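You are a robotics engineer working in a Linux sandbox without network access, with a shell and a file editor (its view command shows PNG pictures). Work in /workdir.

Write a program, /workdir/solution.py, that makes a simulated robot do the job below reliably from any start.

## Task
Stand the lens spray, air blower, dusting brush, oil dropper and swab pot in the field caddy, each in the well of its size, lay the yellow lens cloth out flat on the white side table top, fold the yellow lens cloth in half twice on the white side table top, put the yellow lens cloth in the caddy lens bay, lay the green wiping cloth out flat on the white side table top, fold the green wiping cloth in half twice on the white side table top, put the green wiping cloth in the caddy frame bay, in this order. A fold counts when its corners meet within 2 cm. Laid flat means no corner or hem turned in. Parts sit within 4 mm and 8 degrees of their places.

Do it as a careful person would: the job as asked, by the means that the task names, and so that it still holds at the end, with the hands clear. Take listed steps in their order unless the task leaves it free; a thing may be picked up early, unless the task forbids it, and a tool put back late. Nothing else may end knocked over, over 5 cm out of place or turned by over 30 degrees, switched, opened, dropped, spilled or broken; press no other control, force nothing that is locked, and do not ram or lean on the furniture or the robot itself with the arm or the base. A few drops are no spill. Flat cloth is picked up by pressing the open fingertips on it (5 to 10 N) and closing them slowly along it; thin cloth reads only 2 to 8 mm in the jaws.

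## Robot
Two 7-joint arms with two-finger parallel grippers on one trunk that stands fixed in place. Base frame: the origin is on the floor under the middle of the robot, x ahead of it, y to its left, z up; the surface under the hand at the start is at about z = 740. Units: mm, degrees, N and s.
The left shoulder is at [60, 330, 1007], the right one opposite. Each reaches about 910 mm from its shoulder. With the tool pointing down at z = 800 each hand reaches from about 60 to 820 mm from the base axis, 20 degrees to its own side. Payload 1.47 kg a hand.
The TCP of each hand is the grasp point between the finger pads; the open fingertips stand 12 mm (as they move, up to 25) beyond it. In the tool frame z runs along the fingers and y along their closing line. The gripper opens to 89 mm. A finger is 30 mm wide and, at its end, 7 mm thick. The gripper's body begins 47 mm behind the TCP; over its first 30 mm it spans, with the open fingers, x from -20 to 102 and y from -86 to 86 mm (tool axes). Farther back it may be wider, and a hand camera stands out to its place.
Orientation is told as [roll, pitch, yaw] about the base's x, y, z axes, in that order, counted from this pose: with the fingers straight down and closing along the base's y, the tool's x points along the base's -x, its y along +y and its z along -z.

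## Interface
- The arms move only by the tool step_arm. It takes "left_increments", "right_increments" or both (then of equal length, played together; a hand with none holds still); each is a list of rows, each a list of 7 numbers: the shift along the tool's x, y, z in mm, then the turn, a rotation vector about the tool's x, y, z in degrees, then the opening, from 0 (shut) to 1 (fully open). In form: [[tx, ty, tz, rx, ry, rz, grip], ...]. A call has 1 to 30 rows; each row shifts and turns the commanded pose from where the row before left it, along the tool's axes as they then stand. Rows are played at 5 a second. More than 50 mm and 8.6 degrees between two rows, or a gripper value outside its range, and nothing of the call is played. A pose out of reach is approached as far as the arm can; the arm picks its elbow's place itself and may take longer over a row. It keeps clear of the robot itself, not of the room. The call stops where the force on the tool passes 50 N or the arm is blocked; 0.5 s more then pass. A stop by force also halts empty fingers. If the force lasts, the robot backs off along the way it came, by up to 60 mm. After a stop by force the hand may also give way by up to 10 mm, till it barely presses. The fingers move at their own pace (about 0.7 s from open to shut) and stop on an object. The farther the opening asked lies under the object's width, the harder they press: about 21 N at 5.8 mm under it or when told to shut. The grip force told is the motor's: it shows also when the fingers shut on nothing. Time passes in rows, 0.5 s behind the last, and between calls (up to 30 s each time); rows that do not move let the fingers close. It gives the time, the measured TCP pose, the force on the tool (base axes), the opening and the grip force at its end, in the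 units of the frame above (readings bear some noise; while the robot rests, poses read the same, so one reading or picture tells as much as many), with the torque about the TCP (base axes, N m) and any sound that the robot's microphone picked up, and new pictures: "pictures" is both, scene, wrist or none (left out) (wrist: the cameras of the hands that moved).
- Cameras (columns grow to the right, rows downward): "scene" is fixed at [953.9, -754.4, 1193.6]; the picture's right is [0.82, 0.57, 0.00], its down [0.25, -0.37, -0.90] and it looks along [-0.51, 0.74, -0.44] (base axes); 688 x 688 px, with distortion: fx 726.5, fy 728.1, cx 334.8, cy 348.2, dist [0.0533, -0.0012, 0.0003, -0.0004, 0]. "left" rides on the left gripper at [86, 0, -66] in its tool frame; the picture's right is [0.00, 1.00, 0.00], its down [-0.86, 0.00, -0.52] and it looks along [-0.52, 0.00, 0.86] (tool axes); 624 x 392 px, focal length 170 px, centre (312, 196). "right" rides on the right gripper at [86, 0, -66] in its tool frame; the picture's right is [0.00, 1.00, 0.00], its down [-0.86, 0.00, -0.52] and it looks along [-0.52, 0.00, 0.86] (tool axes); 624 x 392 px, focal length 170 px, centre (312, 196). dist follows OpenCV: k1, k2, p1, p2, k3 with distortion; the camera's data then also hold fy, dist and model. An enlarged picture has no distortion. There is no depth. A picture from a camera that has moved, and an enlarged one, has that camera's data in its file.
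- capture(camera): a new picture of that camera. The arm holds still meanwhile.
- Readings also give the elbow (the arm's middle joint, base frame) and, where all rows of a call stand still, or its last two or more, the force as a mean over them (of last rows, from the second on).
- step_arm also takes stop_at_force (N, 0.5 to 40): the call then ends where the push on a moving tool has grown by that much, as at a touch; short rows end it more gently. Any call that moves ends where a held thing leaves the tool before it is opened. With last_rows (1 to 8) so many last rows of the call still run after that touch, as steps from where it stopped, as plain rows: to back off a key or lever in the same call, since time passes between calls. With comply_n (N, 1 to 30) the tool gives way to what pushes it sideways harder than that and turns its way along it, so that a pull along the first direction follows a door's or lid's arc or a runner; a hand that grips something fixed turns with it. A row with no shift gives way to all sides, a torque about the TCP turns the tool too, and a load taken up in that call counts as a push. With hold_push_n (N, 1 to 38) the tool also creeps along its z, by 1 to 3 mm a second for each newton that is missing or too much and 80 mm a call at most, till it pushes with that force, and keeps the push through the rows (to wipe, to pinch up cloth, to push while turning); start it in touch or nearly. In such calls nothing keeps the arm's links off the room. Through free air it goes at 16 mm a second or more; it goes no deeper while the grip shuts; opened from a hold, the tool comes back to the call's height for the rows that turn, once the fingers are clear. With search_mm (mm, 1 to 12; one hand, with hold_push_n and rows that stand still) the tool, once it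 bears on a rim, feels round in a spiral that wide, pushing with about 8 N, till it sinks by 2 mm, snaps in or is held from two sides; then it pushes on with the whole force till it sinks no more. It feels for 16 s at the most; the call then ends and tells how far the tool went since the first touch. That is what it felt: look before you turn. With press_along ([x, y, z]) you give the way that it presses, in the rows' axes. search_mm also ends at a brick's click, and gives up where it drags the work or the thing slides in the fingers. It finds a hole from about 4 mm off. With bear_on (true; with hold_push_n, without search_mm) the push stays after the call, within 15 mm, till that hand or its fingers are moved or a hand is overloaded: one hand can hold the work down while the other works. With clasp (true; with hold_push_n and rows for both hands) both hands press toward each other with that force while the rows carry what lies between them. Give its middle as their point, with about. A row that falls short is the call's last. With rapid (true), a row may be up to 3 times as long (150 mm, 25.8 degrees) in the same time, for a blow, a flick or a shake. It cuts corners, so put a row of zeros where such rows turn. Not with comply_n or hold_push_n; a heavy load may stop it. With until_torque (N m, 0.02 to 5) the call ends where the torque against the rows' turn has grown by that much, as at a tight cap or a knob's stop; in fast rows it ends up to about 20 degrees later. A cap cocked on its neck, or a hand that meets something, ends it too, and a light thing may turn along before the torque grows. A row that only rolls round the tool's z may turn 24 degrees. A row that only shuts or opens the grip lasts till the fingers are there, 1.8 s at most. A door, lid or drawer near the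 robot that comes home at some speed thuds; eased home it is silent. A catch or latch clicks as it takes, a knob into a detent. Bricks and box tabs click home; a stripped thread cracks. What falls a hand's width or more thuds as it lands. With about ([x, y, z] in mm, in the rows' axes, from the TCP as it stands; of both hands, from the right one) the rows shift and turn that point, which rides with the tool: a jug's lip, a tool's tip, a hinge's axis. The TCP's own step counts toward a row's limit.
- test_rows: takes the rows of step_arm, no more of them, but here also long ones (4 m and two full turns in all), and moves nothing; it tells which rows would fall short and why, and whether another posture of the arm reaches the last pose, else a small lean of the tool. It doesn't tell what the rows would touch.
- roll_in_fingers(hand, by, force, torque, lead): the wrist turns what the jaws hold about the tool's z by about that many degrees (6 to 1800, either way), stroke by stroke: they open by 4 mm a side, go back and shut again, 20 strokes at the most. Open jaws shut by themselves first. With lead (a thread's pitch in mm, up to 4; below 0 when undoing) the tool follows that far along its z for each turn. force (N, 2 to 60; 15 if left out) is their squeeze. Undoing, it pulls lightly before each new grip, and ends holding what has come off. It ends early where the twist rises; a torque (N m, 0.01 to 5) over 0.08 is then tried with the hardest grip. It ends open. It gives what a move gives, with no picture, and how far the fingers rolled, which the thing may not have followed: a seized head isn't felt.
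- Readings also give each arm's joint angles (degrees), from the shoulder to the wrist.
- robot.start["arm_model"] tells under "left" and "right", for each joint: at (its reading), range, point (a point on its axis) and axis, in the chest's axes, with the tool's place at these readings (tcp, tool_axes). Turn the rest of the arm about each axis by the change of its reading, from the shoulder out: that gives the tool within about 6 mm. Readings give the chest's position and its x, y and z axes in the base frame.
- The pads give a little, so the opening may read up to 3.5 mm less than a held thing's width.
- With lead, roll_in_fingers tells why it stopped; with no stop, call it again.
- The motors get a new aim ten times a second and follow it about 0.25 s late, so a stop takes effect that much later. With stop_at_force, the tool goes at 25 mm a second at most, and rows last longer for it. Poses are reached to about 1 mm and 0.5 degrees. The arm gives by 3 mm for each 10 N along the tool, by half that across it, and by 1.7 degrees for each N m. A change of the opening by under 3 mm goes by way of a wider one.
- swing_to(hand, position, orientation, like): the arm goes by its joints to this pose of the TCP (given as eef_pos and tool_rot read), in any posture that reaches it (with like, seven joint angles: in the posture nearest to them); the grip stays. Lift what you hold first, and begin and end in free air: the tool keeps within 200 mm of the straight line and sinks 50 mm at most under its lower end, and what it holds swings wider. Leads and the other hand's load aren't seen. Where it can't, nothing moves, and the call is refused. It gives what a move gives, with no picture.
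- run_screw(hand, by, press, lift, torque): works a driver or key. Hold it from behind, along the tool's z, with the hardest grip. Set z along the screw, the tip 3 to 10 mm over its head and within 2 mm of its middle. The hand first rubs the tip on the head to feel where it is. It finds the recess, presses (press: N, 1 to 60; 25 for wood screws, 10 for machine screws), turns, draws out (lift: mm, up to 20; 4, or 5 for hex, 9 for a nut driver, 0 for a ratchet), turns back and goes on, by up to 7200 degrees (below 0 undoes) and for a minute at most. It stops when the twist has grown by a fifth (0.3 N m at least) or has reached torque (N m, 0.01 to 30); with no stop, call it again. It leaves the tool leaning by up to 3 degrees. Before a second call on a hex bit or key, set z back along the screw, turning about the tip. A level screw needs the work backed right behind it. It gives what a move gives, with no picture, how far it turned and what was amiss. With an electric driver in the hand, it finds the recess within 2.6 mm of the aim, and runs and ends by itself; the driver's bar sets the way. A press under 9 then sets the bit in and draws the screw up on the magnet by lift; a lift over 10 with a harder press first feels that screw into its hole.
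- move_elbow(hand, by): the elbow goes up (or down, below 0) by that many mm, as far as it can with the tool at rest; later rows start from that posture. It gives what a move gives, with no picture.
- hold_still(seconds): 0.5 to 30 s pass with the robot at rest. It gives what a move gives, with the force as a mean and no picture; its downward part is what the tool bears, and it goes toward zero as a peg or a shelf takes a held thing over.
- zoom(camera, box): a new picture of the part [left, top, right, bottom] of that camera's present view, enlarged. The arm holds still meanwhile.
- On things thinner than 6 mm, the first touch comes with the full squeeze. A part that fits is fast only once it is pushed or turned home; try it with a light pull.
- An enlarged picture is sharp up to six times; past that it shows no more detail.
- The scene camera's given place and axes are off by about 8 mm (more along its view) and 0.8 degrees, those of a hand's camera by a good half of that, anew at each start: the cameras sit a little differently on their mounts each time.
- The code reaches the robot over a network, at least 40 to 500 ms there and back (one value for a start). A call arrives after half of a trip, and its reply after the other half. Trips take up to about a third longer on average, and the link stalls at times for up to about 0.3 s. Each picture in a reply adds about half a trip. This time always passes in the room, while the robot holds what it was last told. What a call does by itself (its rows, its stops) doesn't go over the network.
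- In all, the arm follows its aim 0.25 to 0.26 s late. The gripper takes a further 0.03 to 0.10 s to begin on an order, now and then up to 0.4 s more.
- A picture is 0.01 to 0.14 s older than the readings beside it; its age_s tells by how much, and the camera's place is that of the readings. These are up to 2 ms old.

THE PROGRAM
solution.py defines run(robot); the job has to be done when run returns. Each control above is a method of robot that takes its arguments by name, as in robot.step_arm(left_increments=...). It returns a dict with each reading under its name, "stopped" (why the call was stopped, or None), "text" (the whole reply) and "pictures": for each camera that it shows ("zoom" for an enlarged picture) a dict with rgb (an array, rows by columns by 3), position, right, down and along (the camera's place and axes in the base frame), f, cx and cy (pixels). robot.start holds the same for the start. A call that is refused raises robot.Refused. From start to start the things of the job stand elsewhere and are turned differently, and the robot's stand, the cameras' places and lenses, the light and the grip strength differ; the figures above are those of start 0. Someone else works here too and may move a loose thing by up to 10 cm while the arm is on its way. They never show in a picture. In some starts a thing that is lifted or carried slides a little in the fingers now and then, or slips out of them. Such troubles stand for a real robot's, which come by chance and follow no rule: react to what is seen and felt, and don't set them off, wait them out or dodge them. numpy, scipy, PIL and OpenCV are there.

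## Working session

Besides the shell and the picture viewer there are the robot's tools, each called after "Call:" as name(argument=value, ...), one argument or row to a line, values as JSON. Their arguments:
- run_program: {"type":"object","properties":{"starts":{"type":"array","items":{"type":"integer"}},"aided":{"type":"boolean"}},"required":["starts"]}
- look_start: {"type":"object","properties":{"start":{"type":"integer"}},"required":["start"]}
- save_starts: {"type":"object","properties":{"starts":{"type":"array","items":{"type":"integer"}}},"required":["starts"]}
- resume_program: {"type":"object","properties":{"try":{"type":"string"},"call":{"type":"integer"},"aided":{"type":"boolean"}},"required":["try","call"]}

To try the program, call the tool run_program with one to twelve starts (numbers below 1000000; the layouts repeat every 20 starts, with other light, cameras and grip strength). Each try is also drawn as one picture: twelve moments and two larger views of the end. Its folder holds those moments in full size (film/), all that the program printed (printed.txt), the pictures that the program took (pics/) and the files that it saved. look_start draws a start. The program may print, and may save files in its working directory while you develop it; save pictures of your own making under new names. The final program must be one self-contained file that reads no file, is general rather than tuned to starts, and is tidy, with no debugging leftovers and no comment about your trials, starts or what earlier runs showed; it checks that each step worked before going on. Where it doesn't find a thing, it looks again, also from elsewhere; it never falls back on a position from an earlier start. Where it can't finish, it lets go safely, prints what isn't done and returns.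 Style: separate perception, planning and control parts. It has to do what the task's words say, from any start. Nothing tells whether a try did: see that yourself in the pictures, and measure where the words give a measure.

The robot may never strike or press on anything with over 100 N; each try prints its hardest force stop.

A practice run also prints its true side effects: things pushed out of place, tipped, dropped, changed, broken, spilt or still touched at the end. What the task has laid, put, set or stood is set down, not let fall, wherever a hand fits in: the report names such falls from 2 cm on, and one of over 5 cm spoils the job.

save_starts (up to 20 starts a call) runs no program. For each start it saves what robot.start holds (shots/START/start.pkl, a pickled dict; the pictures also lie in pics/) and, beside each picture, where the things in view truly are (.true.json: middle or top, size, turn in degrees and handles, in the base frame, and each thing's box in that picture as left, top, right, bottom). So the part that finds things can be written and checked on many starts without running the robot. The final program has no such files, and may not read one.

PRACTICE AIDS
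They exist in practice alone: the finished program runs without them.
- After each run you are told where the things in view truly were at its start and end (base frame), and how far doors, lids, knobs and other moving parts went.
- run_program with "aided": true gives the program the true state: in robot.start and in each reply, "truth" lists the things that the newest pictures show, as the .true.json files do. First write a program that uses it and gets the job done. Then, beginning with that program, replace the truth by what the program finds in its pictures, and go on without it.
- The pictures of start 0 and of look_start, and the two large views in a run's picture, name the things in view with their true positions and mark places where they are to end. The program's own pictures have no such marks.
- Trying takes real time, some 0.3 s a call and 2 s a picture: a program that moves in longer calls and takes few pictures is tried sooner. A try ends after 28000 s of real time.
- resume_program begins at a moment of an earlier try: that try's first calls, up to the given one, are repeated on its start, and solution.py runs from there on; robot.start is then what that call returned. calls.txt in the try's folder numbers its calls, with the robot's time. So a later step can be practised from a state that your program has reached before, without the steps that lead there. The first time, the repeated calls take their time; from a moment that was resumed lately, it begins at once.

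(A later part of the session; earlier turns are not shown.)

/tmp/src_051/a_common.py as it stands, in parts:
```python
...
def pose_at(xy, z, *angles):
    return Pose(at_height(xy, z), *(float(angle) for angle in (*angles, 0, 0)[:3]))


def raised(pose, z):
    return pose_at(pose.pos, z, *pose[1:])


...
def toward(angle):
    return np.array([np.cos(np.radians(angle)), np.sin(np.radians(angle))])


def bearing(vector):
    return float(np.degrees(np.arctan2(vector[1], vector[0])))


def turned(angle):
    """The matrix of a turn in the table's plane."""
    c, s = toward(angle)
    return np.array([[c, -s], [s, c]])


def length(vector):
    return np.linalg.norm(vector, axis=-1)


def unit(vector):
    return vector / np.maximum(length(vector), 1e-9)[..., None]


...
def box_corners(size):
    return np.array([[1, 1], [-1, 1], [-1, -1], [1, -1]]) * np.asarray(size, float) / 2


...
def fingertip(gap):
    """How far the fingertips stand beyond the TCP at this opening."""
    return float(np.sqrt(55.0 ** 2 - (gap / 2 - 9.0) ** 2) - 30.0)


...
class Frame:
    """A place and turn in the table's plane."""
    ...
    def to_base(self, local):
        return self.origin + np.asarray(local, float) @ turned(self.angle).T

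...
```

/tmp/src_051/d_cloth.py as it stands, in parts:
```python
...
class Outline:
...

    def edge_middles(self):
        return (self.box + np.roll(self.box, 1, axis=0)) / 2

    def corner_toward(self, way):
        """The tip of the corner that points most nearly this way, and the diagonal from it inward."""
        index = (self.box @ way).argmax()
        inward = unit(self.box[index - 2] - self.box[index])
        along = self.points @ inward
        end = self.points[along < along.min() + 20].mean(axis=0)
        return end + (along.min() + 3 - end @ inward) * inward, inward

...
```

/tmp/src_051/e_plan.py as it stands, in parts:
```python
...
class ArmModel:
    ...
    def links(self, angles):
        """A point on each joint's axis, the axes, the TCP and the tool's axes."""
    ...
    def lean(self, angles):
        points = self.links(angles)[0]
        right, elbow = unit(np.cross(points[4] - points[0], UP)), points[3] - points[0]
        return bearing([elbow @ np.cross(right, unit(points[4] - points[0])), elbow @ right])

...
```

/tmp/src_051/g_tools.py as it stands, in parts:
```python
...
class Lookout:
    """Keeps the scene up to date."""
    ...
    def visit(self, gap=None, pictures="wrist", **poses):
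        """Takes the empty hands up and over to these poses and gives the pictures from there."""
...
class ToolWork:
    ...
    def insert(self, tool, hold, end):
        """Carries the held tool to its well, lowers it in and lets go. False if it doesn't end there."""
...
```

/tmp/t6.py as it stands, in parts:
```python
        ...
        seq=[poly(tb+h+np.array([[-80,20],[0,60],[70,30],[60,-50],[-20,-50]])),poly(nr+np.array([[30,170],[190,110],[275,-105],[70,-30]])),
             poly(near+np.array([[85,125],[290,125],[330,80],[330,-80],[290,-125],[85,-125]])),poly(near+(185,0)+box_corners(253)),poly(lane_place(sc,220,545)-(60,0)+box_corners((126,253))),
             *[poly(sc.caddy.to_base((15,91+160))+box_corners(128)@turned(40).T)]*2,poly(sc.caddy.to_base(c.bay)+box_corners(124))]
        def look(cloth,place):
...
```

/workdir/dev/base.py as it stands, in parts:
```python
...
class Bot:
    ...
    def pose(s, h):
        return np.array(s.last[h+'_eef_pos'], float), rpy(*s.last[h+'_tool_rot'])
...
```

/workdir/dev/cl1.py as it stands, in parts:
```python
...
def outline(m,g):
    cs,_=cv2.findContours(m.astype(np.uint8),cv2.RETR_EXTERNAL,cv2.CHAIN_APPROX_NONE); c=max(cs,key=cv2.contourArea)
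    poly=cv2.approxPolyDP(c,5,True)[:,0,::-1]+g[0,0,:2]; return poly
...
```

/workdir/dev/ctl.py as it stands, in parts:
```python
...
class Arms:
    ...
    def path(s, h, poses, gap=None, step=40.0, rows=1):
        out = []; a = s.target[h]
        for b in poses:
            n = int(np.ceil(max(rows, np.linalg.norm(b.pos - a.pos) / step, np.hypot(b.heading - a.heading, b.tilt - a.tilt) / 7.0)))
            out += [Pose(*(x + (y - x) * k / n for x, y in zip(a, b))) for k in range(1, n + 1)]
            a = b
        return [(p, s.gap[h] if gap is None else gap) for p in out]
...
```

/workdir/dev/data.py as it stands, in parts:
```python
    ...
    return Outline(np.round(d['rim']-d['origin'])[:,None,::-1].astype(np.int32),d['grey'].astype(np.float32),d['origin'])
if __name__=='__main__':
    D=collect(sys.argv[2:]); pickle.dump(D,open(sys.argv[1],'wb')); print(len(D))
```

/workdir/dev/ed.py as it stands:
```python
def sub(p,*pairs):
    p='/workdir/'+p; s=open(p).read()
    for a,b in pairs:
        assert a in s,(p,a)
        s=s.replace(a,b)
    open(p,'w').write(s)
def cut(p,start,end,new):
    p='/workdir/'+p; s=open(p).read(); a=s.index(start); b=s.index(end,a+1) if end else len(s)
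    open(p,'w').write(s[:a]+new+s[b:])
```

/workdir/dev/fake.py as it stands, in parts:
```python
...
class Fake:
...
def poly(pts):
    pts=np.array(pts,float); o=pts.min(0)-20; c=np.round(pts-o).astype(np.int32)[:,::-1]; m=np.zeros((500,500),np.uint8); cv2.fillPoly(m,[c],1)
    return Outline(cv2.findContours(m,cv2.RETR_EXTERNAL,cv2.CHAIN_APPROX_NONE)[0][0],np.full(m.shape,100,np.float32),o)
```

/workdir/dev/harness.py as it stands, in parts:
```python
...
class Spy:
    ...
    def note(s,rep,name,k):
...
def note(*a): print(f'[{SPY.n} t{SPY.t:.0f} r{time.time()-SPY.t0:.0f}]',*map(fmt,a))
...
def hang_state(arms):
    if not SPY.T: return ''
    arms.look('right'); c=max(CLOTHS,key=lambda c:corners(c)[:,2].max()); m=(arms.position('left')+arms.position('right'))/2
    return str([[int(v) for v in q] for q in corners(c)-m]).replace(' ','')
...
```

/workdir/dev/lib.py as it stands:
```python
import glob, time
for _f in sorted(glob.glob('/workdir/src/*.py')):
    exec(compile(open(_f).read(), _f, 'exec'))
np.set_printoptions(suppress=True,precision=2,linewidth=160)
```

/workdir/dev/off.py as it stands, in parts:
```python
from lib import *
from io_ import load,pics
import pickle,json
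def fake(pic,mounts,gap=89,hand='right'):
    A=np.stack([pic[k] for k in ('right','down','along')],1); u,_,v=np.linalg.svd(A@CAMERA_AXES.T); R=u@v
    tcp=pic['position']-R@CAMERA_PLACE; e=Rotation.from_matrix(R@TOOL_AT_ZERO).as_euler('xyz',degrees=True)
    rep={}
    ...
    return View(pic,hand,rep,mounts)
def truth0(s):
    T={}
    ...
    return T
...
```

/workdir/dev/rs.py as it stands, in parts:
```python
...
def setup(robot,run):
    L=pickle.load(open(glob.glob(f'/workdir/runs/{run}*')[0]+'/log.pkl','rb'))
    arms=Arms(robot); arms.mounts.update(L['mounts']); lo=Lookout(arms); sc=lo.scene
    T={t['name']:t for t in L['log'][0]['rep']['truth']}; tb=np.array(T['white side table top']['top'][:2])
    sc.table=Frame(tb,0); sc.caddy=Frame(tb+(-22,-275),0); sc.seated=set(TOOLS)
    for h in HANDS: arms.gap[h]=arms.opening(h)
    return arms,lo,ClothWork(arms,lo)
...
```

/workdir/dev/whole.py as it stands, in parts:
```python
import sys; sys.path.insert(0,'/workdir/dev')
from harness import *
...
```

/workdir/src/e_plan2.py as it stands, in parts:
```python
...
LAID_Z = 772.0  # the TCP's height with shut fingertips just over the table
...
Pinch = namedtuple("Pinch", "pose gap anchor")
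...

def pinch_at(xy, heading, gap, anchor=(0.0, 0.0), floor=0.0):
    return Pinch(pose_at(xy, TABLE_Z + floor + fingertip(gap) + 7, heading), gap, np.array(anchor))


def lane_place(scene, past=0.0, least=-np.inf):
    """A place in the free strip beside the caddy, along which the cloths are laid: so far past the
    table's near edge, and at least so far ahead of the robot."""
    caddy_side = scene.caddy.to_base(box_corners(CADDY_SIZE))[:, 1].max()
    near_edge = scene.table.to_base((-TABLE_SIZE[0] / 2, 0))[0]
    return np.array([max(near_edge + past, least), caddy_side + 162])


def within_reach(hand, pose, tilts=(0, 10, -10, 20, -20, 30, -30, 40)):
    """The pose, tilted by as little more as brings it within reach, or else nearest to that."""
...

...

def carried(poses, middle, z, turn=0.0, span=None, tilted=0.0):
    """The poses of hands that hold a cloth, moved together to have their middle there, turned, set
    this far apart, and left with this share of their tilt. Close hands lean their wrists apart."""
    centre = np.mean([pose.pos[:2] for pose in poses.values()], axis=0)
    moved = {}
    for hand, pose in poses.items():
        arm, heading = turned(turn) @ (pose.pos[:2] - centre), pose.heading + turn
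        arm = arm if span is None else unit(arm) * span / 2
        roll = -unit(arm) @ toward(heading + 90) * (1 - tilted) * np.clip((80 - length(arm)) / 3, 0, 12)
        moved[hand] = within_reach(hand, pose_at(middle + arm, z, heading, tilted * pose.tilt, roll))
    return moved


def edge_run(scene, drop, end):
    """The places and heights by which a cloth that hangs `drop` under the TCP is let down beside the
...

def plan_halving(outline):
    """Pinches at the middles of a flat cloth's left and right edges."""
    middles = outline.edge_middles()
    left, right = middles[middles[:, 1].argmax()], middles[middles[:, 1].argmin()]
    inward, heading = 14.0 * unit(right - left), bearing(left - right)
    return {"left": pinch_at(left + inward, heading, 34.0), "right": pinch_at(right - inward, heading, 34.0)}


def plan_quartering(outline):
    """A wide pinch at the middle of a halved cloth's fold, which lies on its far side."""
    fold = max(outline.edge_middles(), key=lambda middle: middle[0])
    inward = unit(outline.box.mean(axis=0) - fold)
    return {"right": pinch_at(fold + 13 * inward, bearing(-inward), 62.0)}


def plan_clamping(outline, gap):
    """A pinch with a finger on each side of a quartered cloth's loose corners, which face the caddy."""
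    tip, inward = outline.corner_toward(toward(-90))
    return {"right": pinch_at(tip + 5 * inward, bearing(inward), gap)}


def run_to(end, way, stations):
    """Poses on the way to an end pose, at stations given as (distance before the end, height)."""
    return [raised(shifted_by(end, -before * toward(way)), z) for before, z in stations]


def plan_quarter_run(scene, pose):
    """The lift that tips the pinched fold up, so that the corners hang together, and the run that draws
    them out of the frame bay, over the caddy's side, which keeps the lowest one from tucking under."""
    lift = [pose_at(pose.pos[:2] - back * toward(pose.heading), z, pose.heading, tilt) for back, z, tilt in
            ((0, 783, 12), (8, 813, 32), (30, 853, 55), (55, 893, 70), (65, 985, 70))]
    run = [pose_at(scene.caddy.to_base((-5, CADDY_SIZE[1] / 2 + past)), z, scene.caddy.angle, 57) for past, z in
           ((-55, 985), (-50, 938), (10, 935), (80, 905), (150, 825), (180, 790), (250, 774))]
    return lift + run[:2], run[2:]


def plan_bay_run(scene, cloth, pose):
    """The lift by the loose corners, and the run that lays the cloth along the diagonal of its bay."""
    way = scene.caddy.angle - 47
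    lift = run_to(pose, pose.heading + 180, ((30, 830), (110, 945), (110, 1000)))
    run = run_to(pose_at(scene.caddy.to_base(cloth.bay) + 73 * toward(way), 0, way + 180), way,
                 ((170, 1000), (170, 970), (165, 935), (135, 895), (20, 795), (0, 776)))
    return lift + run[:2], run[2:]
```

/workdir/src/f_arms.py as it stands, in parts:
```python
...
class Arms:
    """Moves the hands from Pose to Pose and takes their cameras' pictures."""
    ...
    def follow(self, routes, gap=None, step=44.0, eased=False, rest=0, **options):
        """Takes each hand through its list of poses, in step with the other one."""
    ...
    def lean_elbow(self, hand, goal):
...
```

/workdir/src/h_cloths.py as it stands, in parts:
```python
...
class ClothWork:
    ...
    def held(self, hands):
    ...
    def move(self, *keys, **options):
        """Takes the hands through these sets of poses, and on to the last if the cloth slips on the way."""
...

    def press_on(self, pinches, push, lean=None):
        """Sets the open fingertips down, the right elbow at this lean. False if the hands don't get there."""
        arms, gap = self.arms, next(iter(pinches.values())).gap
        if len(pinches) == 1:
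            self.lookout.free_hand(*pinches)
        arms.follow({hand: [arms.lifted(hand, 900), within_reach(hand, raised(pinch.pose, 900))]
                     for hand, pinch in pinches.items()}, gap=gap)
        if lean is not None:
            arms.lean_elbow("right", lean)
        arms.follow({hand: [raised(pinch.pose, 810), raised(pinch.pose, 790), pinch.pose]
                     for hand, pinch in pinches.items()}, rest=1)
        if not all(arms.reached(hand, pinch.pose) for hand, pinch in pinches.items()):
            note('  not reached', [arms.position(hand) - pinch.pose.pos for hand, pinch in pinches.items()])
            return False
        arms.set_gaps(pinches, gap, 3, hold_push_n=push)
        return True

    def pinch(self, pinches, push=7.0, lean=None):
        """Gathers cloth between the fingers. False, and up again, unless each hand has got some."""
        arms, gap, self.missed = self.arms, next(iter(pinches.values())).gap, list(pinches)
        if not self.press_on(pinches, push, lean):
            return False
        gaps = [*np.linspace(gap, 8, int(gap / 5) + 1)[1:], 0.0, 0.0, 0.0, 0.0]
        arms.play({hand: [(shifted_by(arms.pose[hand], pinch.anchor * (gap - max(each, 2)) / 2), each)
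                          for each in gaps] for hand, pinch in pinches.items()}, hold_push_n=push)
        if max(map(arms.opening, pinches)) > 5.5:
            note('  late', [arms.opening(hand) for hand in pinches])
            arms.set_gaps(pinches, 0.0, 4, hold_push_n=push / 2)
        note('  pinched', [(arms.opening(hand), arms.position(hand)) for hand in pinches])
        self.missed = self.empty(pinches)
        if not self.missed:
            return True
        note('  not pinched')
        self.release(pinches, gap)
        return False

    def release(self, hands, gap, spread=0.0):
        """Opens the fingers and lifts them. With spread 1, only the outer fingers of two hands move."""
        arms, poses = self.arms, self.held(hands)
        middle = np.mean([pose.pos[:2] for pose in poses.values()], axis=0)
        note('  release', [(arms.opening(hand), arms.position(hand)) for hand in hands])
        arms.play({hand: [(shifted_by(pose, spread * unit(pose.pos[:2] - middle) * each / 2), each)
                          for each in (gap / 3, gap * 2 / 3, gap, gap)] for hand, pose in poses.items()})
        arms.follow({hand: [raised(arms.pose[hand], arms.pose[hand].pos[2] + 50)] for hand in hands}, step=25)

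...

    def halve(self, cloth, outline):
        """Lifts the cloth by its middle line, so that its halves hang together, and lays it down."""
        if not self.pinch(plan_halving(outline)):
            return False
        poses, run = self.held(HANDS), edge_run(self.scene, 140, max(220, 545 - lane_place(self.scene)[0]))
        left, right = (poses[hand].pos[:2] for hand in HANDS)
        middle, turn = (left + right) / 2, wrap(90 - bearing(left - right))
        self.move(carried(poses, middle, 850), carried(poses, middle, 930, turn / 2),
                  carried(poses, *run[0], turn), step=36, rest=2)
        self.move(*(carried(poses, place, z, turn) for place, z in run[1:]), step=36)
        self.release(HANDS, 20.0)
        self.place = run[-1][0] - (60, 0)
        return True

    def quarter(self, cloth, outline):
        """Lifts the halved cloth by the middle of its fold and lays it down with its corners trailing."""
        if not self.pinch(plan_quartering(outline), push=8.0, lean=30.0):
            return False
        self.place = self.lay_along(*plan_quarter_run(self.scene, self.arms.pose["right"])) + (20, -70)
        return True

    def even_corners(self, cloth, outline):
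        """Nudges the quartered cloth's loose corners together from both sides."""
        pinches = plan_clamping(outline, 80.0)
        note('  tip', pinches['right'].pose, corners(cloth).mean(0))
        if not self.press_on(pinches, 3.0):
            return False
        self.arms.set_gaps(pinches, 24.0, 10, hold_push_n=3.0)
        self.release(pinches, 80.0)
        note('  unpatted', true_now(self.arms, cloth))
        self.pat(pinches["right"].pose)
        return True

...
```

```bash
cd /workdir; cat > /tmp/t9.py <<'E'
import sys; sys.path.insert(0,'/workdir/dev')
from fake import *
lib.note=lambda *a:None
def mk(n):
    R=Fake(n); T=truth0(n); arms=Arms(R); lo=Lookout(arms); sc=lo.scene; tb=np.array(T['white side table top']['top'][:2]); sc.table=Frame(tb,0); sc.caddy=Frame(tb+(-22,-275),0); sc.seated=set(TOOLS)
    side=np.sign(arms.pose['left'].heading); arms.go("left", pose_at((500,280), 1020, 150*side)); arms.lean_elbow("left",42)
    lo.visit(left=pose_at((460,270),980,0),right=pose_at((440,-110),980,0)); lo.visit(None,'none',right=PARK['right']); R.warn=[]; R.maxy=0
    return R,arms,sc
def seg(P,r):
    return np.vstack([np.linspace(np.r_[P[i],r[i]],np.r_[P[i+1],r[i+1]],10) for i in range(len(P)-1)])
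def clear(R):
    S=[]
    for h in HANDS:
        P,_,t,A=R.M[h].links(R.q[h]); S.append(seg([P[3],P[5],t-247*A[:,2],t-130*A[:,2]],[60,50,48,48]))
    return (length(S[0][:,None,:3]-S[1][:,:3])-S[0][:,None,3]-S[1][:,3]).min()
def trace(R,arms,keys,label):
    out=[]; c=999
    for k in keys:
        arms.follow({h:[p] for h,p in k.items()},step=20); c=min(c,clear(R)); out.append([R.q['left'][5],R.q['left'][6],R.q['right'][5],R.q['right'][6],R.M['right'].lean(R.q['right']),R.q['left'][3]])
    o=np.array(out); print(label,'L j6 %d j7 %d j4 %d| R j6 %d j7 %d lean %d..%d | clear %d elbow y %d (wall %d) warn %d'%(o[:,0].min(),abs(o[:,1]).max(),o[:,5].max(),o[:,2].min(),abs(o[:,3]).max(),o[:,4].min(),o[:,4].max(),c,R.maxy,sc.table.origin[1]+381-115,len(R.warn)))
if __name__=='__main__':
  for n in (1,4,8,10,14):
    for hl in (0,-180):
        R,arms,sc=mk(n); m=lane_place(sc,185); e=lane_place(sc,150,450)
        K=lambda c,z:{'left':within_reach('left',pose_at(c-(111,0),z,hl)),'right':within_reach('right',pose_at(c+(111,0),z,0))}
        trace(R,arms,[K(m,900),K(m,770),K(m,905),K(e+(0,50),905),K(e+(0,50),885),K(e-(0,30),860),K(e-(0,140),772)],f'{n} I fold1 {hl}')
    for tl,tr in ((-20,-20),(-12,-28)):
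        R,arms,sc=mk(n); m=e-(0,77)
        K=lambda c,z:{'left':pose_at(c+(0,44),z,90,tl),'right':pose_at(c-(0,44),z,-90,tr)}
        trace(R,arms,[K(m,900),K(m,770),K(m,905)]+[K(p-(0,80),z) for p,z in edge_run(sc,140,220)],f'{n} I fold2 {tl}')
    R,arms,sc=mk(n); m=lane_place(sc,160,490)
    K=lambda c,z:{'left':pose_at(c+(44,0),z,0,-8),'right':pose_at(c-(44,0),z,180,-32)}
    trace(R,arms,[K(m,900),K(m,770),K(m,905),K(m+(0,50),905),K(m-(0,30),860),K(m-(0,140),772)],f'{n} II fold2')
E
python3 /tmp/t9.py
```

```text
1 I fold1 0 L j6 58 j7 9 j4 133| R j6 51 j7 54 lean 8..14 | clear 2 elbow y 149 (wall 364) warn 0
1 I fold1 -180 L j6 44 j7 180 j4 135| R j6 51 j7 54 lean 8..14 | clear 2 elbow y 224 (wall 364) warn 7
1 I fold2 -20 L j6 62 j7 82 j4 146| R j6 21 j7 105 lean -8..7 | clear 80 elbow y 177 (wall 364) warn 0
1 I fold2 -12 L j6 59 j7 89 j4 142| R j6 22 j7 94 lean -7..7 | clear 80 elbow y 195 (wall 364) warn 0
1 II fold2 L j6 78 j7 11 j4 88| R j6 11 j7 97 lean -5..1 | clear -53 elbow y 119 (wall 364) warn 0
4 I fold1 0 L j6 45 j7 16 j4 154| R j6 49 j7 62 lean 8..14 | clear 24 elbow y 240 (wall 464) warn 0
4 I fold1 -180 L j6 24 j7 185 j4 163| R j6 49 j7 62 lean 8..14 | clear 43 elbow y 276 (wall 464) warn 13
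4 I fold2 -20 L j6 41 j7 89 j4 174| R j6 11 j7 127 lean -11..9 | clear 80 elbow y 288 (wall 464) warn 0
4 I fold2 -12 L j6 43 j7 98 j4 172| R j6 8 j7 114 lean -12..11 | clear 80 elbow y 309 (wall 464) warn 0
4 II fold2 L j6 71 j7 21 j4 109| R j6 21 j7 92 lean -2..3 | clear -40 elbow y 122 (wall 464) warn 0
8 I fold1 0 L j6 53 j7 13 j4 148| R j6 42 j7 48 lean 7..11 | clear 38 elbow y 196 (wall 365) warn 0
8 I fold1 -180 L j6 51 j7 180 j4 148| R j6 42 j7 48 lean 7..11 | clear 38 elbow y 270 (wall 365) warn 15
8 I fold2 -20 L j6 33 j7 111 j4 166| R j6 17 j7 119 lean -28..7 | clear 80 elbow y 358 (wall 365) warn 0
8 I fold2 -12 L j6 54 j7 108 j4 161| R j6 19 j7 111 lean -28..6 | clear 80 elbow y 292 (wall 365) warn 0
8 II fold2 L j6 71 j7 9 j4 100| R j6 14 j7 92 lean -3..1 | clear -36 elbow y 145 (wall 365) warn 0
10 I fold1 0 L j6 37 j7 14 j4 156| R j6 45 j7 54 lean 8..10 | clear 43 elbow y 238 (wall 414) warn 0
10 I fold1 -180 L j6 34 j7 180 j4 157| R j6 45 j7 54 lean 8..10 | clear 43 elbow y 289 (wall 414) warn 8
10 I fold2 -20 L j6 37 j7 106 j4 174| R j6 13 j7 124 lean -22..8 | clear 80 elbow y 366 (wall 414) warn 0
10 I fold2 -12 L j6 35 j7 112 j4 171| R j6 11 j7 114 lean -23..8 | clear 80 elbow y 359 (wall 414) warn 0
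10 II fold2 L j6 74 j7 16 j4 104| R j6 17 j7 91 lean -3..2 | clear -44 elbow y 118 (wall 414) warn 0
14 I fold1 0 L j6 47 j7 10 j4 146| R j6 48 j7 60 lean 7..12 | clear 22 elbow y 241 (wall 414) warn 0
14 I fold1 -180 L j6 33 j7 180 j4 155| R j6 48 j7 60 lean 7..12 | clear 30 elbow y 237 (wall 414) warn 7
14 I fold2 -20 L j6 58 j7 82 j4 159| R j6 16 j7 114 lean -11..9 | clear 80 elbow y 200 (wall 414) warn 0
14 I fold2 -12 L j6 52 j7 89 j4 156| R j6 16 j7 102 lean -11..9 | clear 80 elbow y 209 (wall 414) warn 0
14 II fold2 L j6 73 j7 16 j4 104| R j6 18 j7 91 lean -2..3 | clear -43 elbow y 119 (wall 414) warn 0
```

```bash
cd /workdir; python3 - <<'E'
import sys; sys.path.insert(0,'dev')
from ed import *
cut('src/e_plan2.py','def plan_halving','def plan_clamping','''def plan_halving(outline):
    """Pinches at the middles of a flat cloth's near and far edges."""
    near, far = outline.middle_line(0.0)
    inward, heading = 14.0 * unit(far - near), bearing(far - near)
    tilt = within_reach("right", pose_at(far - inward, 905, heading), (0, 10, 15, 20)).tilt
    return {"left": pinch_at(near + inward, heading, 34.0, tilt=tilt / 2),
            "right": pinch_at(far - inward, heading, 34.0, tilt=tilt)}


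def halving_run(scene):
    """The places and heights by which a cloth that hangs by its middle line is laid toward the caddy."""
    end = lane_place(scene, 148, 450) - (0, 140)
    return [(end + (0, before), z) for before, z in ((200, 905), (200, 886), (128, 862), (30, 787), (0, LAID_Z - 2))]


def plan_quartering(outline):
    """Pinches at the middles of a halved cloth's long edges. The wrists lean apart."""
    fold, hems = outline.middle_line(90.0)
    across = unit(hems - fold)
    return {"left": pinch_at(hems - 12 * across, bearing(across), 56.0, tilt=-25),
            "right": pinch_at(fold + 10 * across, bearing(-across), 56.0, tilt=-15)}


''')
cut('src/e_plan2.py','def plan_quarter_run','def plan_bay_run','')
cut('src/e_plan2.py','def pinch_at','def lane_place','''def pinch_at(xy, heading, gap, anchor=(0.0, 0.0), floor=0.0, tilt=0.0):
    """A pinch whose fingertips bear on this place; tilted ones do so with a corner."""
    ahead, down = turned(-tilt) @ (-13 * np.sign(tilt), fingertip(gap))
    pose = pose_at(xy - ahead * toward(heading), TABLE_Z + floor + down + 7, heading, tilt)
    return Pinch(pose, gap, np.array(anchor))


''')
sub('src/e_plan2.py',('''def carried(poses, middle, z, turn=0.0, span=None, tilted=0.0):
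    """The poses of hands that hold a cloth, moved together to have their middle there, turned, set
    this far apart, and left with this share of their tilt. Close hands lean their wrists apart."""
    centre = np.mean([pose.pos[:2] for pose in poses.values()], axis=0)
    moved = {}
    for hand, pose in poses.items():
        arm, heading = turned(turn) @ (pose.pos[:2] - centre), pose.heading + turn
        arm = arm if span is None else unit(arm) * span / 2
        roll = -unit(arm) @ toward(heading + 90) * (1 - tilted) * np.clip((80 - length(arm)) / 3, 0, 12)
        moved[hand] = within_reach(hand, pose_at(middle + arm, z, heading, tilted * pose.tilt, roll))
    return moved
''','''def middle_of(poses):
    return np.mean([pose.pos[:2] for pose in poses.values()], axis=0)


def moved(poses, middle, z, turn=0.0):
    """The poses of hands that hold a cloth, moved as one to have their middle there, and turned."""
    return {hand: pose_at(middle + turned(turn) @ (pose.pos[:2] - middle_of(poses)), z, pose.heading + turn, pose.tilt)
            for hand, pose in poses.items()}


def carried(poses, middle, z, turn=0.0, span=None, tilted=0.0):
    """The hands moved, set this far apart, and left with this share of their tilt or as much as their
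    reach needs. Close hands lean their wrists apart."""
    result = {}
    for hand, pose in moved(poses, middle, z, turn).items():
        arm = pose.pos[:2] - middle if span is None else unit(pose.pos[:2] - middle) * span / 2
        roll = -unit(arm) @ toward(pose.heading + 90) * (1 - tilted) * np.clip((80 - length(arm)) / 3, 0, 12)
        result[hand] = within_reach(hand, pose_at(middle + arm, z, pose.heading, tilted * pose.tilt, roll))
    return result
'''),("""which face the caddy.\"\"\"
    tip, inward = outline.corner_toward(toward(-90))""","""on its near left.\"\"\"
    tip, inward = outline.corner_toward(toward(135))"""))
cut('src/d_cloth.py','    def edge_middles','    def corner_toward','''    def middle_line(self, way):
        """The two ends of the line that halves the outline and runs most nearly along this bearing."""
        middles = (self.box + np.roll(self.box, 1, axis=0)) / 2
        middle = middles.mean(axis=0)
        along = max(unit(middles - middle), key=lambda each: each @ toward(way))
        ends = (self.rim[abs((self.rim - middle) @ turned(90) @ along) < 25] - middle) @ along
        return [middle + np.median(ends[side * ends > 0]) * along for side in (-1, 1)]

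''')
cut('src/h_cloths.py','    def halve','    def even_corners','''    def halve(self, cloth, outline):
        """Lifts the cloth by its middle line, so that its halves hang together, and lays it down."""
        if not self.pinch(plan_halving(outline)):
            return False
        poses, run = self.held(HANDS), halving_run(self.scene)
        turn = -poses["right"].heading
        self.move(*(carried(poses, place, z, share * turn, tilted=1.0) for place, z, share in
                    ((middle_of(poses), 850, 0), (middle_of(poses), 905, 0.5), (*run[0], 1))), step=30, rest=2)
        note('  hangs', hang_state(self.arms))
        self.move(*(carried(poses, place, z, turn, tilted=1.0) for place, z in run[1:]), step=30)
        self.release(HANDS, 20.0)
        self.place = run[-1][0] + (0, 60)
        return True

    def quarter(self, cloth, outline):
        """Folds the halved cloth in the same way across, and draws it up over the table's edge."""
        if not self.pinch(plan_quartering(outline), push=6.0):
            return False
        poses, run = self.held(HANDS), [(place - (0, 75), z) for place, z in edge_run(self.scene, 140, 200)]
        turn = 90 - poses["left"].heading
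        self.move(moved(poses, middle_of(poses), 850), moved(poses, middle_of(poses), 930, turn / 2),
                  moved(poses, *run[0], turn), step=36, rest=2)
        note('  hangs', hang_state(self.arms))
        self.move(*(moved(poses, place, max(z, 773), turn) for place, z in run[1:]), step=30)
        self.release(HANDS, 20.0)
        self.place = run[-1][0] - (60, 0)
        return True

''')
sub('src/h_cloths.py',("def press_on(self, pinches, push, lean=None):","def press_on(self, pinches, push):"),
('"""Sets the open fingertips down, the right elbow at this lean. False','"""Sets the open fingertips down. False'),
("""        if lean is not None:
            arms.lean_elbow("right", lean)
""",""),("push=7.0, lean=None):","push=7.0):"),("self.press_on(pinches, push, lean)","self.press_on(pinches, push)"),
("middle = np.mean([pose.pos[:2] for pose in poses.values()], axis=0)\n        note","middle = middle_of(poses)\n        note"),
("raised(pinch.pose, 790), pinch.pose]","raised(pinch.pose, pinch.pose.pos[2] + 18), pinch.pose]"))
E
python3 - <<'E'
import sys; sys.path.insert(0,'/workdir/dev')
from lib import *
for t in (-25,0,20): print(pinch_at(np.zeros(2),0,56.,tilt=t).pose)
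s=open('/tmp/t6.py').read()
s=s.replace("poly(lane_place(sc,220,545)-(60,0)+box_corners((126,253)))","poly(lane_place(sc,148,450)-(0,80)+box_corners((253,126)))").replace("poly(sc.caddy.to_base((15,91+160))+box_corners(128)@turned(40).T)","poly(near+(145,-75)+box_corners(128))")
open('/tmp/t6.py','w').write(s)
E
python3 /tmp/t6.py
```

```text
Pose(pos=array([ -2.65,   0.  , 772.08]), heading=0.0, tilt=-25.0, roll=0.0)
Pose(pos=array([  0.  ,   0.  , 768.61]), heading=0.0, tilt=0.0, roll=0.0)
Pose(pos=array([  4.82,   0.  , 771.76]), heading=0.0, tilt=20.0, roll=0.0)
0 [610.  98.] lean -24 calls 170 max elbow y 243 j6 21 0 [] []
1 [660.  98.] lean -23 calls 170 max elbow y 244 j6 22 0 [] []
4 [560. 198.] lean -23 calls 209 max elbow y 277 j6 16 0 [] []
5 [560.  98.] lean -37 calls 190 max elbow y 255 j6 18 0 [] []
6 [560. 148.] lean -43 calls 200 max elbow y 302 j6 17 0 [] []
8 [510.  99.] lean -38 calls 213 max elbow y 363 j6 17 0 [] []
10 [510. 148.] lean -57 calls 224 max elbow y 371 j6 16 0 [] []
14 [610. 148.] lean -48 calls 168 max elbow y 255 j6 18 0 [] []
18 [610.  99.] lean -44 calls 170 max elbow y 242 j6 21 0 [] []
```

```bash
cd /workdir; ls; wc -l src/*.py; cat src/h_cloths.py
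```

```text
dev
pics
runs
shots
solution.py
src
start0
viz
   161 src/a_common.py
   193 src/b_view.py
   273 src/c_things.py
   133 src/d_cloth.py
   347 src/e_plan.py
   190 src/e_plan2.py
   181 src/f_arms.py
   342 src/g_tools.py
   243 src/h_cloths.py
    31 src/i_job.py
  2094 total


# ======================================================================================
# Control: laying out, folding and stowing the cloths
# ======================================================================================

FOLDING_TRIES, LAYING_TRIES = 4, 12


class ClothWork:
    """Every move hangs a cloth from the fingers and lays it down along a slope, so that it trails flat."""

    def __init__(self, arms, lookout):
        self.arms, self.lookout, self.scene = arms, lookout, lookout.scene
        self.random = np.random.default_rng(0)
        self.place, self.missed = None, []

    def stow(self, cloth):
        """Lays a cloth flat, folds it twice and puts it in its bay; begins anew where a step miscarries."""
        self.place = self.scene.heaps.pop(cloth).frame.origin
        outline = self.look(cloth)
        for _ in range(FOLDING_TRIES):
            outline = self.lay_flat(cloth, outline)
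            for step, worked in ((self.halve, Outline.is_halved), (self.quarter, Outline.is_quartered),
                                 (self.even_corners, Outline.is_quartered),
                                 (self.put_in_bay, lambda seen: self.in_bay(cloth, seen))):
                outline, done = self.attempt(cloth, step, outline)
                note('STEP', step.__name__, done, worked(outline))
                if not (done and worked(outline)):
                    break
            else:
                return
        raise Trouble(f"the {cloth.name} did not keep its folds")

    def look(self, cloth):
        outline = self.lookout.cloth_outline(cloth, self.place)
        self.place = outline.middle
        note('SEEN', cloth.colour, outline.area, outline.size, outline.corner_gaps(), true_state(cloth), spreads(cloth))
        return outline

    def attempt(self, cloth, step, outline):
        """Does a step, again if its pinch came up empty. Gives the new outline and whether it was done."""
        for _ in range(3):
            done = step(cloth, outline)
            outline = self.look(cloth)
            if done:
                break
        return outline, done

    def lay_flat(self, cloth, outline):
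        """Hangs the cloth out by two corners, or draws it out by one to bare some, until it lies flat."""
        memory, stuck = Memory([], []), True
        for count in range(LAYING_TRIES):

            def luck():
                return self.random.uniform(0.0, np.clip(0.3 * (count - 5), 0.01, 1.0))

            pair = not stuck and plan_pair(outline, self.scene, memory, luck)
            pinches = pair or plan_single(outline, self.scene, memory, luck)
            if pinches is None:
                raise Trouble(f"the {cloth.name} lies out of reach")
            if not self.pinch(pinches):
                memory.missed.extend(pinches[hand].pose.pos[:2] for hand in self.missed)
                outline = self.look(cloth)
                continue
            memory = Memory((self.hang_out if pair else self.draw_out)(outline, pinches), [])
            before, outline = outline, self.look(cloth)
            if outline.is_flat():
                return outline
            stuck = bool(pair) and outline.area < min(0.6 * CLOTH_SIDE ** 2, 1.12 * before.area)
        raise Trouble(f"the {cloth.name} could not be laid flat")

    def empty(self, hands):
        return [hand for hand in hands if self.arms.opening(hand) < 0.85]

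    def held(self, hands):
        return {hand: self.arms.pose[hand] for hand in hands}

    def move(self, *keys, **options):
        """Takes the hands through these sets of poses, and on to the last if the cloth slips on the way."""
        routes = {hand: [key[hand] for key in keys] for hand in keys[0]}
        for _ in range(3):
            stopped = self.arms.follow(routes, eased=True, **options)
            if not stopped or "left the tool" not in stopped:
                return
            routes = {hand: route[-1:] for hand, route in routes.items()}

    def press_on(self, pinches, push):
        """Sets the open fingertips down. False if the hands don't get there."""
        arms, gap = self.arms, next(iter(pinches.values())).gap
        if len(pinches) == 1:
            self.lookout.free_hand(*pinches)
        arms.follow({hand: [arms.lifted(hand, 900), within_reach(hand, raised(pinch.pose, 900))]
                     for hand, pinch in pinches.items()}, gap=gap)
        arms.follow({hand: [raised(pinch.pose, 810), raised(pinch.pose, pinch.pose.pos[2] + 18), pinch.pose]
                     for hand, pinch in pinches.items()}, rest=1)
        if not all(arms.reached(hand, pinch.pose) for hand, pinch in pinches.items()):
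            note('  not reached', [arms.position(hand) - pinch.pose.pos for hand, pinch in pinches.items()])
            return False
        arms.set_gaps(pinches, gap, 3, hold_push_n=push)
        return True

    def pinch(self, pinches, push=7.0):
        """Gathers cloth between the fingers. False, and up again, unless each hand has got some."""
        arms, gap, self.missed = self.arms, next(iter(pinches.values())).gap, list(pinches)
        if not self.press_on(pinches, push):
            return False
        gaps = [*np.linspace(gap, 8, int(gap / 5) + 1)[1:], 0.0, 0.0, 0.0, 0.0]
        arms.play({hand: [(shifted_by(arms.pose[hand], pinch.anchor * (gap - max(each, 2)) / 2), each)
                          for each in gaps] for hand, pinch in pinches.items()}, hold_push_n=push)
        if max(map(arms.opening, pinches)) > 5.5:
            note('  late', [arms.opening(hand) for hand in pinches])
            arms.set_gaps(pinches, 0.0, 4, hold_push_n=push / 2)
        note('  pinched', [(arms.opening(hand), arms.position(hand)) for hand in pinches])
        self.missed = self.empty(pinches)
        if not self.missed:
            return True
        note('  not pinched')
        self.release(pinches, gap)
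        return False

    def release(self, hands, gap, spread=0.0):
        """Opens the fingers and lifts them. With spread 1, only the outer fingers of two hands move."""
        arms, poses = self.arms, self.held(hands)
        middle = middle_of(poses)
        note('  release', [(arms.opening(hand), arms.position(hand)) for hand in hands])
        arms.play({hand: [(shifted_by(pose, spread * unit(pose.pos[:2] - middle) * each / 2), each)
                          for each in (gap / 3, gap * 2 / 3, gap, gap)] for hand, pose in poses.items()})
        arms.follow({hand: [raised(arms.pose[hand], arms.pose[hand].pos[2] + 50)] for hand in hands}, step=25)

    def pat(self, pose):
        """Presses down, with the shut fingers of the right hand, what they have just gathered."""
        self.arms.go("right", raised(pose, 815), raised(pose, 795), gap=0.0, rest=2)
        self.arms.go("right", raised(pose, 762), stop_at_force=4.0)
        self.arms.go("right", raised(pose, 830))

    def draw_out(self, outline, pinches):
        """Lifts a heap by one tip and lays it, tip first, across the lane. Gives where that ends up."""
        (hand, pinch), near = next(iter(pinches.items())), lane_place(self.scene, 30, 310)
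        start, end = near + (((10, 200), (260, -80)) if hand == "left" else ((20, -100), (270, 60)))
        while reach_margin(hand, pose_at(end, 820, bearing(end - SHOULDER[hand][:2]))) < 25:
            start, end = start - (10, 0), end - (10, 0)
        poses = self.held(pinches)
        heading = pinch.pose.heading + bearing(start - end) - bearing(pinch.anchor)
        turn = easy_heading(hand, (start + end) / 2, heading) - poses[hand].heading
        self.move(carried(poses, (poses[hand].pos[:2] + outline.middle) / 2, max(900, poses[hand].pos[2])),
                  carried(poses, (outline.middle + start) / 2, 1060, turn / 2),
                  carried(poses, start, 1130, turn), rest=1)
        self.move(carried(poses, start + 0.1 * (end - start), 1090, turn),
                  carried(poses, end + 0.1 * (start - end), 790, turn), carried(poses, end, LAID_Z, turn))
        self.release(pinches, CORNER_GAP)
        self.place = (start + end) / 2
        return [end]

    def hang_out(self, outline, pinches):
        """Lifts a cloth by two tips, draws the hem between them taut and lays it along the lane.
        Gives where they end up."""
        arms, poses = self.arms, self.held(HANDS)
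        left, right = (poses[hand].pos[:2] for hand in HANDS)
        middle, turn = (left + right) / 2, wrap(90 - bearing(left - right))
        away = trails_toward_robot(outline, left, right)
        run = edge_run(self.scene, 235, 300) if away else homeward_run(self.scene)
        start = lane_place(self.scene, 60, 340) if away else run[0][0]
        self.move(carried(poses, (middle + outline.middle) / 2, 880, 0.2 * turn, tilted=1.0),
                  carried(poses, middle + 0.7 * (start - middle), 1020, 0.7 * turn, tilted=0.6),
                  carried(poses, start, 1040, turn), rest=2)
        taut = carried(poses, start, 1040, turn, max(230, length(left - right)))
        arms.follow({hand: [pose] for hand, pose in taut.items()}, step=3, stop_at_force=2.0)
        span = length((arms.position("left") - arms.position("right"))[:2]) - 6
        note('  span', length(left - right), span, turn, 'away' if away else 'home', [arms.opening(hand) for hand in HANDS])
        holding = [hand for hand in HANDS if hand not in self.empty(HANDS)]
        if len(holding) == 1:
            self.lookout.free_hand(*holding)
            return self.draw_out(outline, {hand: pinches[hand] for hand in holding})
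        self.move(*(carried(poses, place + (0, max(span / 2 - 90, 0)), z, turn, span) for place, z in run))
        held = [arms.position(hand)[:2] for hand in HANDS]
        self.release(HANDS, CORNER_GAP, spread=1.0)
        self.place = run[-1][0] + 110 * unit(start - run[-1][0])
        return held

    def halve(self, cloth, outline):
        """Lifts the cloth by its middle line, so that its halves hang together, and lays it down."""
        if not self.pinch(plan_halving(outline)):
            return False
        poses, run = self.held(HANDS), halving_run(self.scene)
        turn = -poses["right"].heading
        self.move(*(carried(poses, place, z, share * turn, tilted=1.0) for place, z, share in
                    ((middle_of(poses), 850, 0), (middle_of(poses), 905, 0.5), (*run[0], 1))), step=30, rest=2)
        note('  hangs', hang_state(self.arms))
        self.move(*(carried(poses, place, z, turn, tilted=1.0) for place, z in run[1:]), step=30)
        self.release(HANDS, 20.0)
        self.place = run[-1][0] + (0, 60)
        return True

    def quarter(self, cloth, outline):
        """Folds the halved cloth in the same way across, and draws it up over the table's edge."""
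        if not self.pinch(plan_quartering(outline), push=6.0):
            return False
        poses, run = self.held(HANDS), [(place - (0, 75), z) for place, z in edge_run(self.scene, 140, 200)]
        turn = 90 - poses["left"].heading
        self.move(moved(poses, middle_of(poses), 850), moved(poses, middle_of(poses), 930, turn / 2),
                  moved(poses, *run[0], turn), step=36, rest=2)
        note('  hangs', hang_state(self.arms))
        self.move(*(moved(poses, place, max(z, 773), turn) for place, z in run[1:]), step=30)
        self.release(HANDS, 20.0)
        self.place = run[-1][0] - (60, 0)
        return True

    def even_corners(self, cloth, outline):
        """Nudges the quartered cloth's loose corners together from both sides."""
        pinches = plan_clamping(outline, 80.0)
        note('  tip', pinches['right'].pose, corners(cloth).mean(0))
        if not self.press_on(pinches, 3.0):
            return False
        self.arms.set_gaps(pinches, 24.0, 10, hold_push_n=3.0)
        self.release(pinches, 80.0)
        note('  unpatted', true_now(self.arms, cloth))
        self.pat(pinches["right"].pose)
        return True

    def put_in_bay(self, cloth, outline):
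        """Lifts the quartered cloth by its four loose corners, which so stay together, into its bay."""
        pinches = plan_clamping(outline, 70.0)
        note('  tip', pinches['right'].pose, corners(cloth).mean(0))
        if not self.pinch(pinches, push=4.0):
            return False
        lift, run = plan_bay_run(self.scene, cloth, self.arms.pose["right"])
        self.lay_along(lift, run)
        note('  unpatted', true_now(self.arms, cloth))
        self.pat(shifted_by(run[-1], 8 * toward(run[-1].heading)))
        self.place = self.scene.caddy.to_base(cloth.bay)
        return True

    def lay_along(self, lift, run):
        """Lifts what the right hand holds, lets it settle, lays it down and lets go. Gives the place."""
        self.move(*({"right": pose} for pose in lift), rest=3)
        self.move(*({"right": pose} for pose in run), step=32)
        self.release(["right"], 18.0)
        return run[-1].pos[:2]

    def in_bay(self, cloth, outline):
        inside = abs(self.scene.caddy.to_local(outline.rim) - cloth.bay) < BAY_SIZE / 2 + 10
        return bool(inside.all()) and outline.is_quartered()
```

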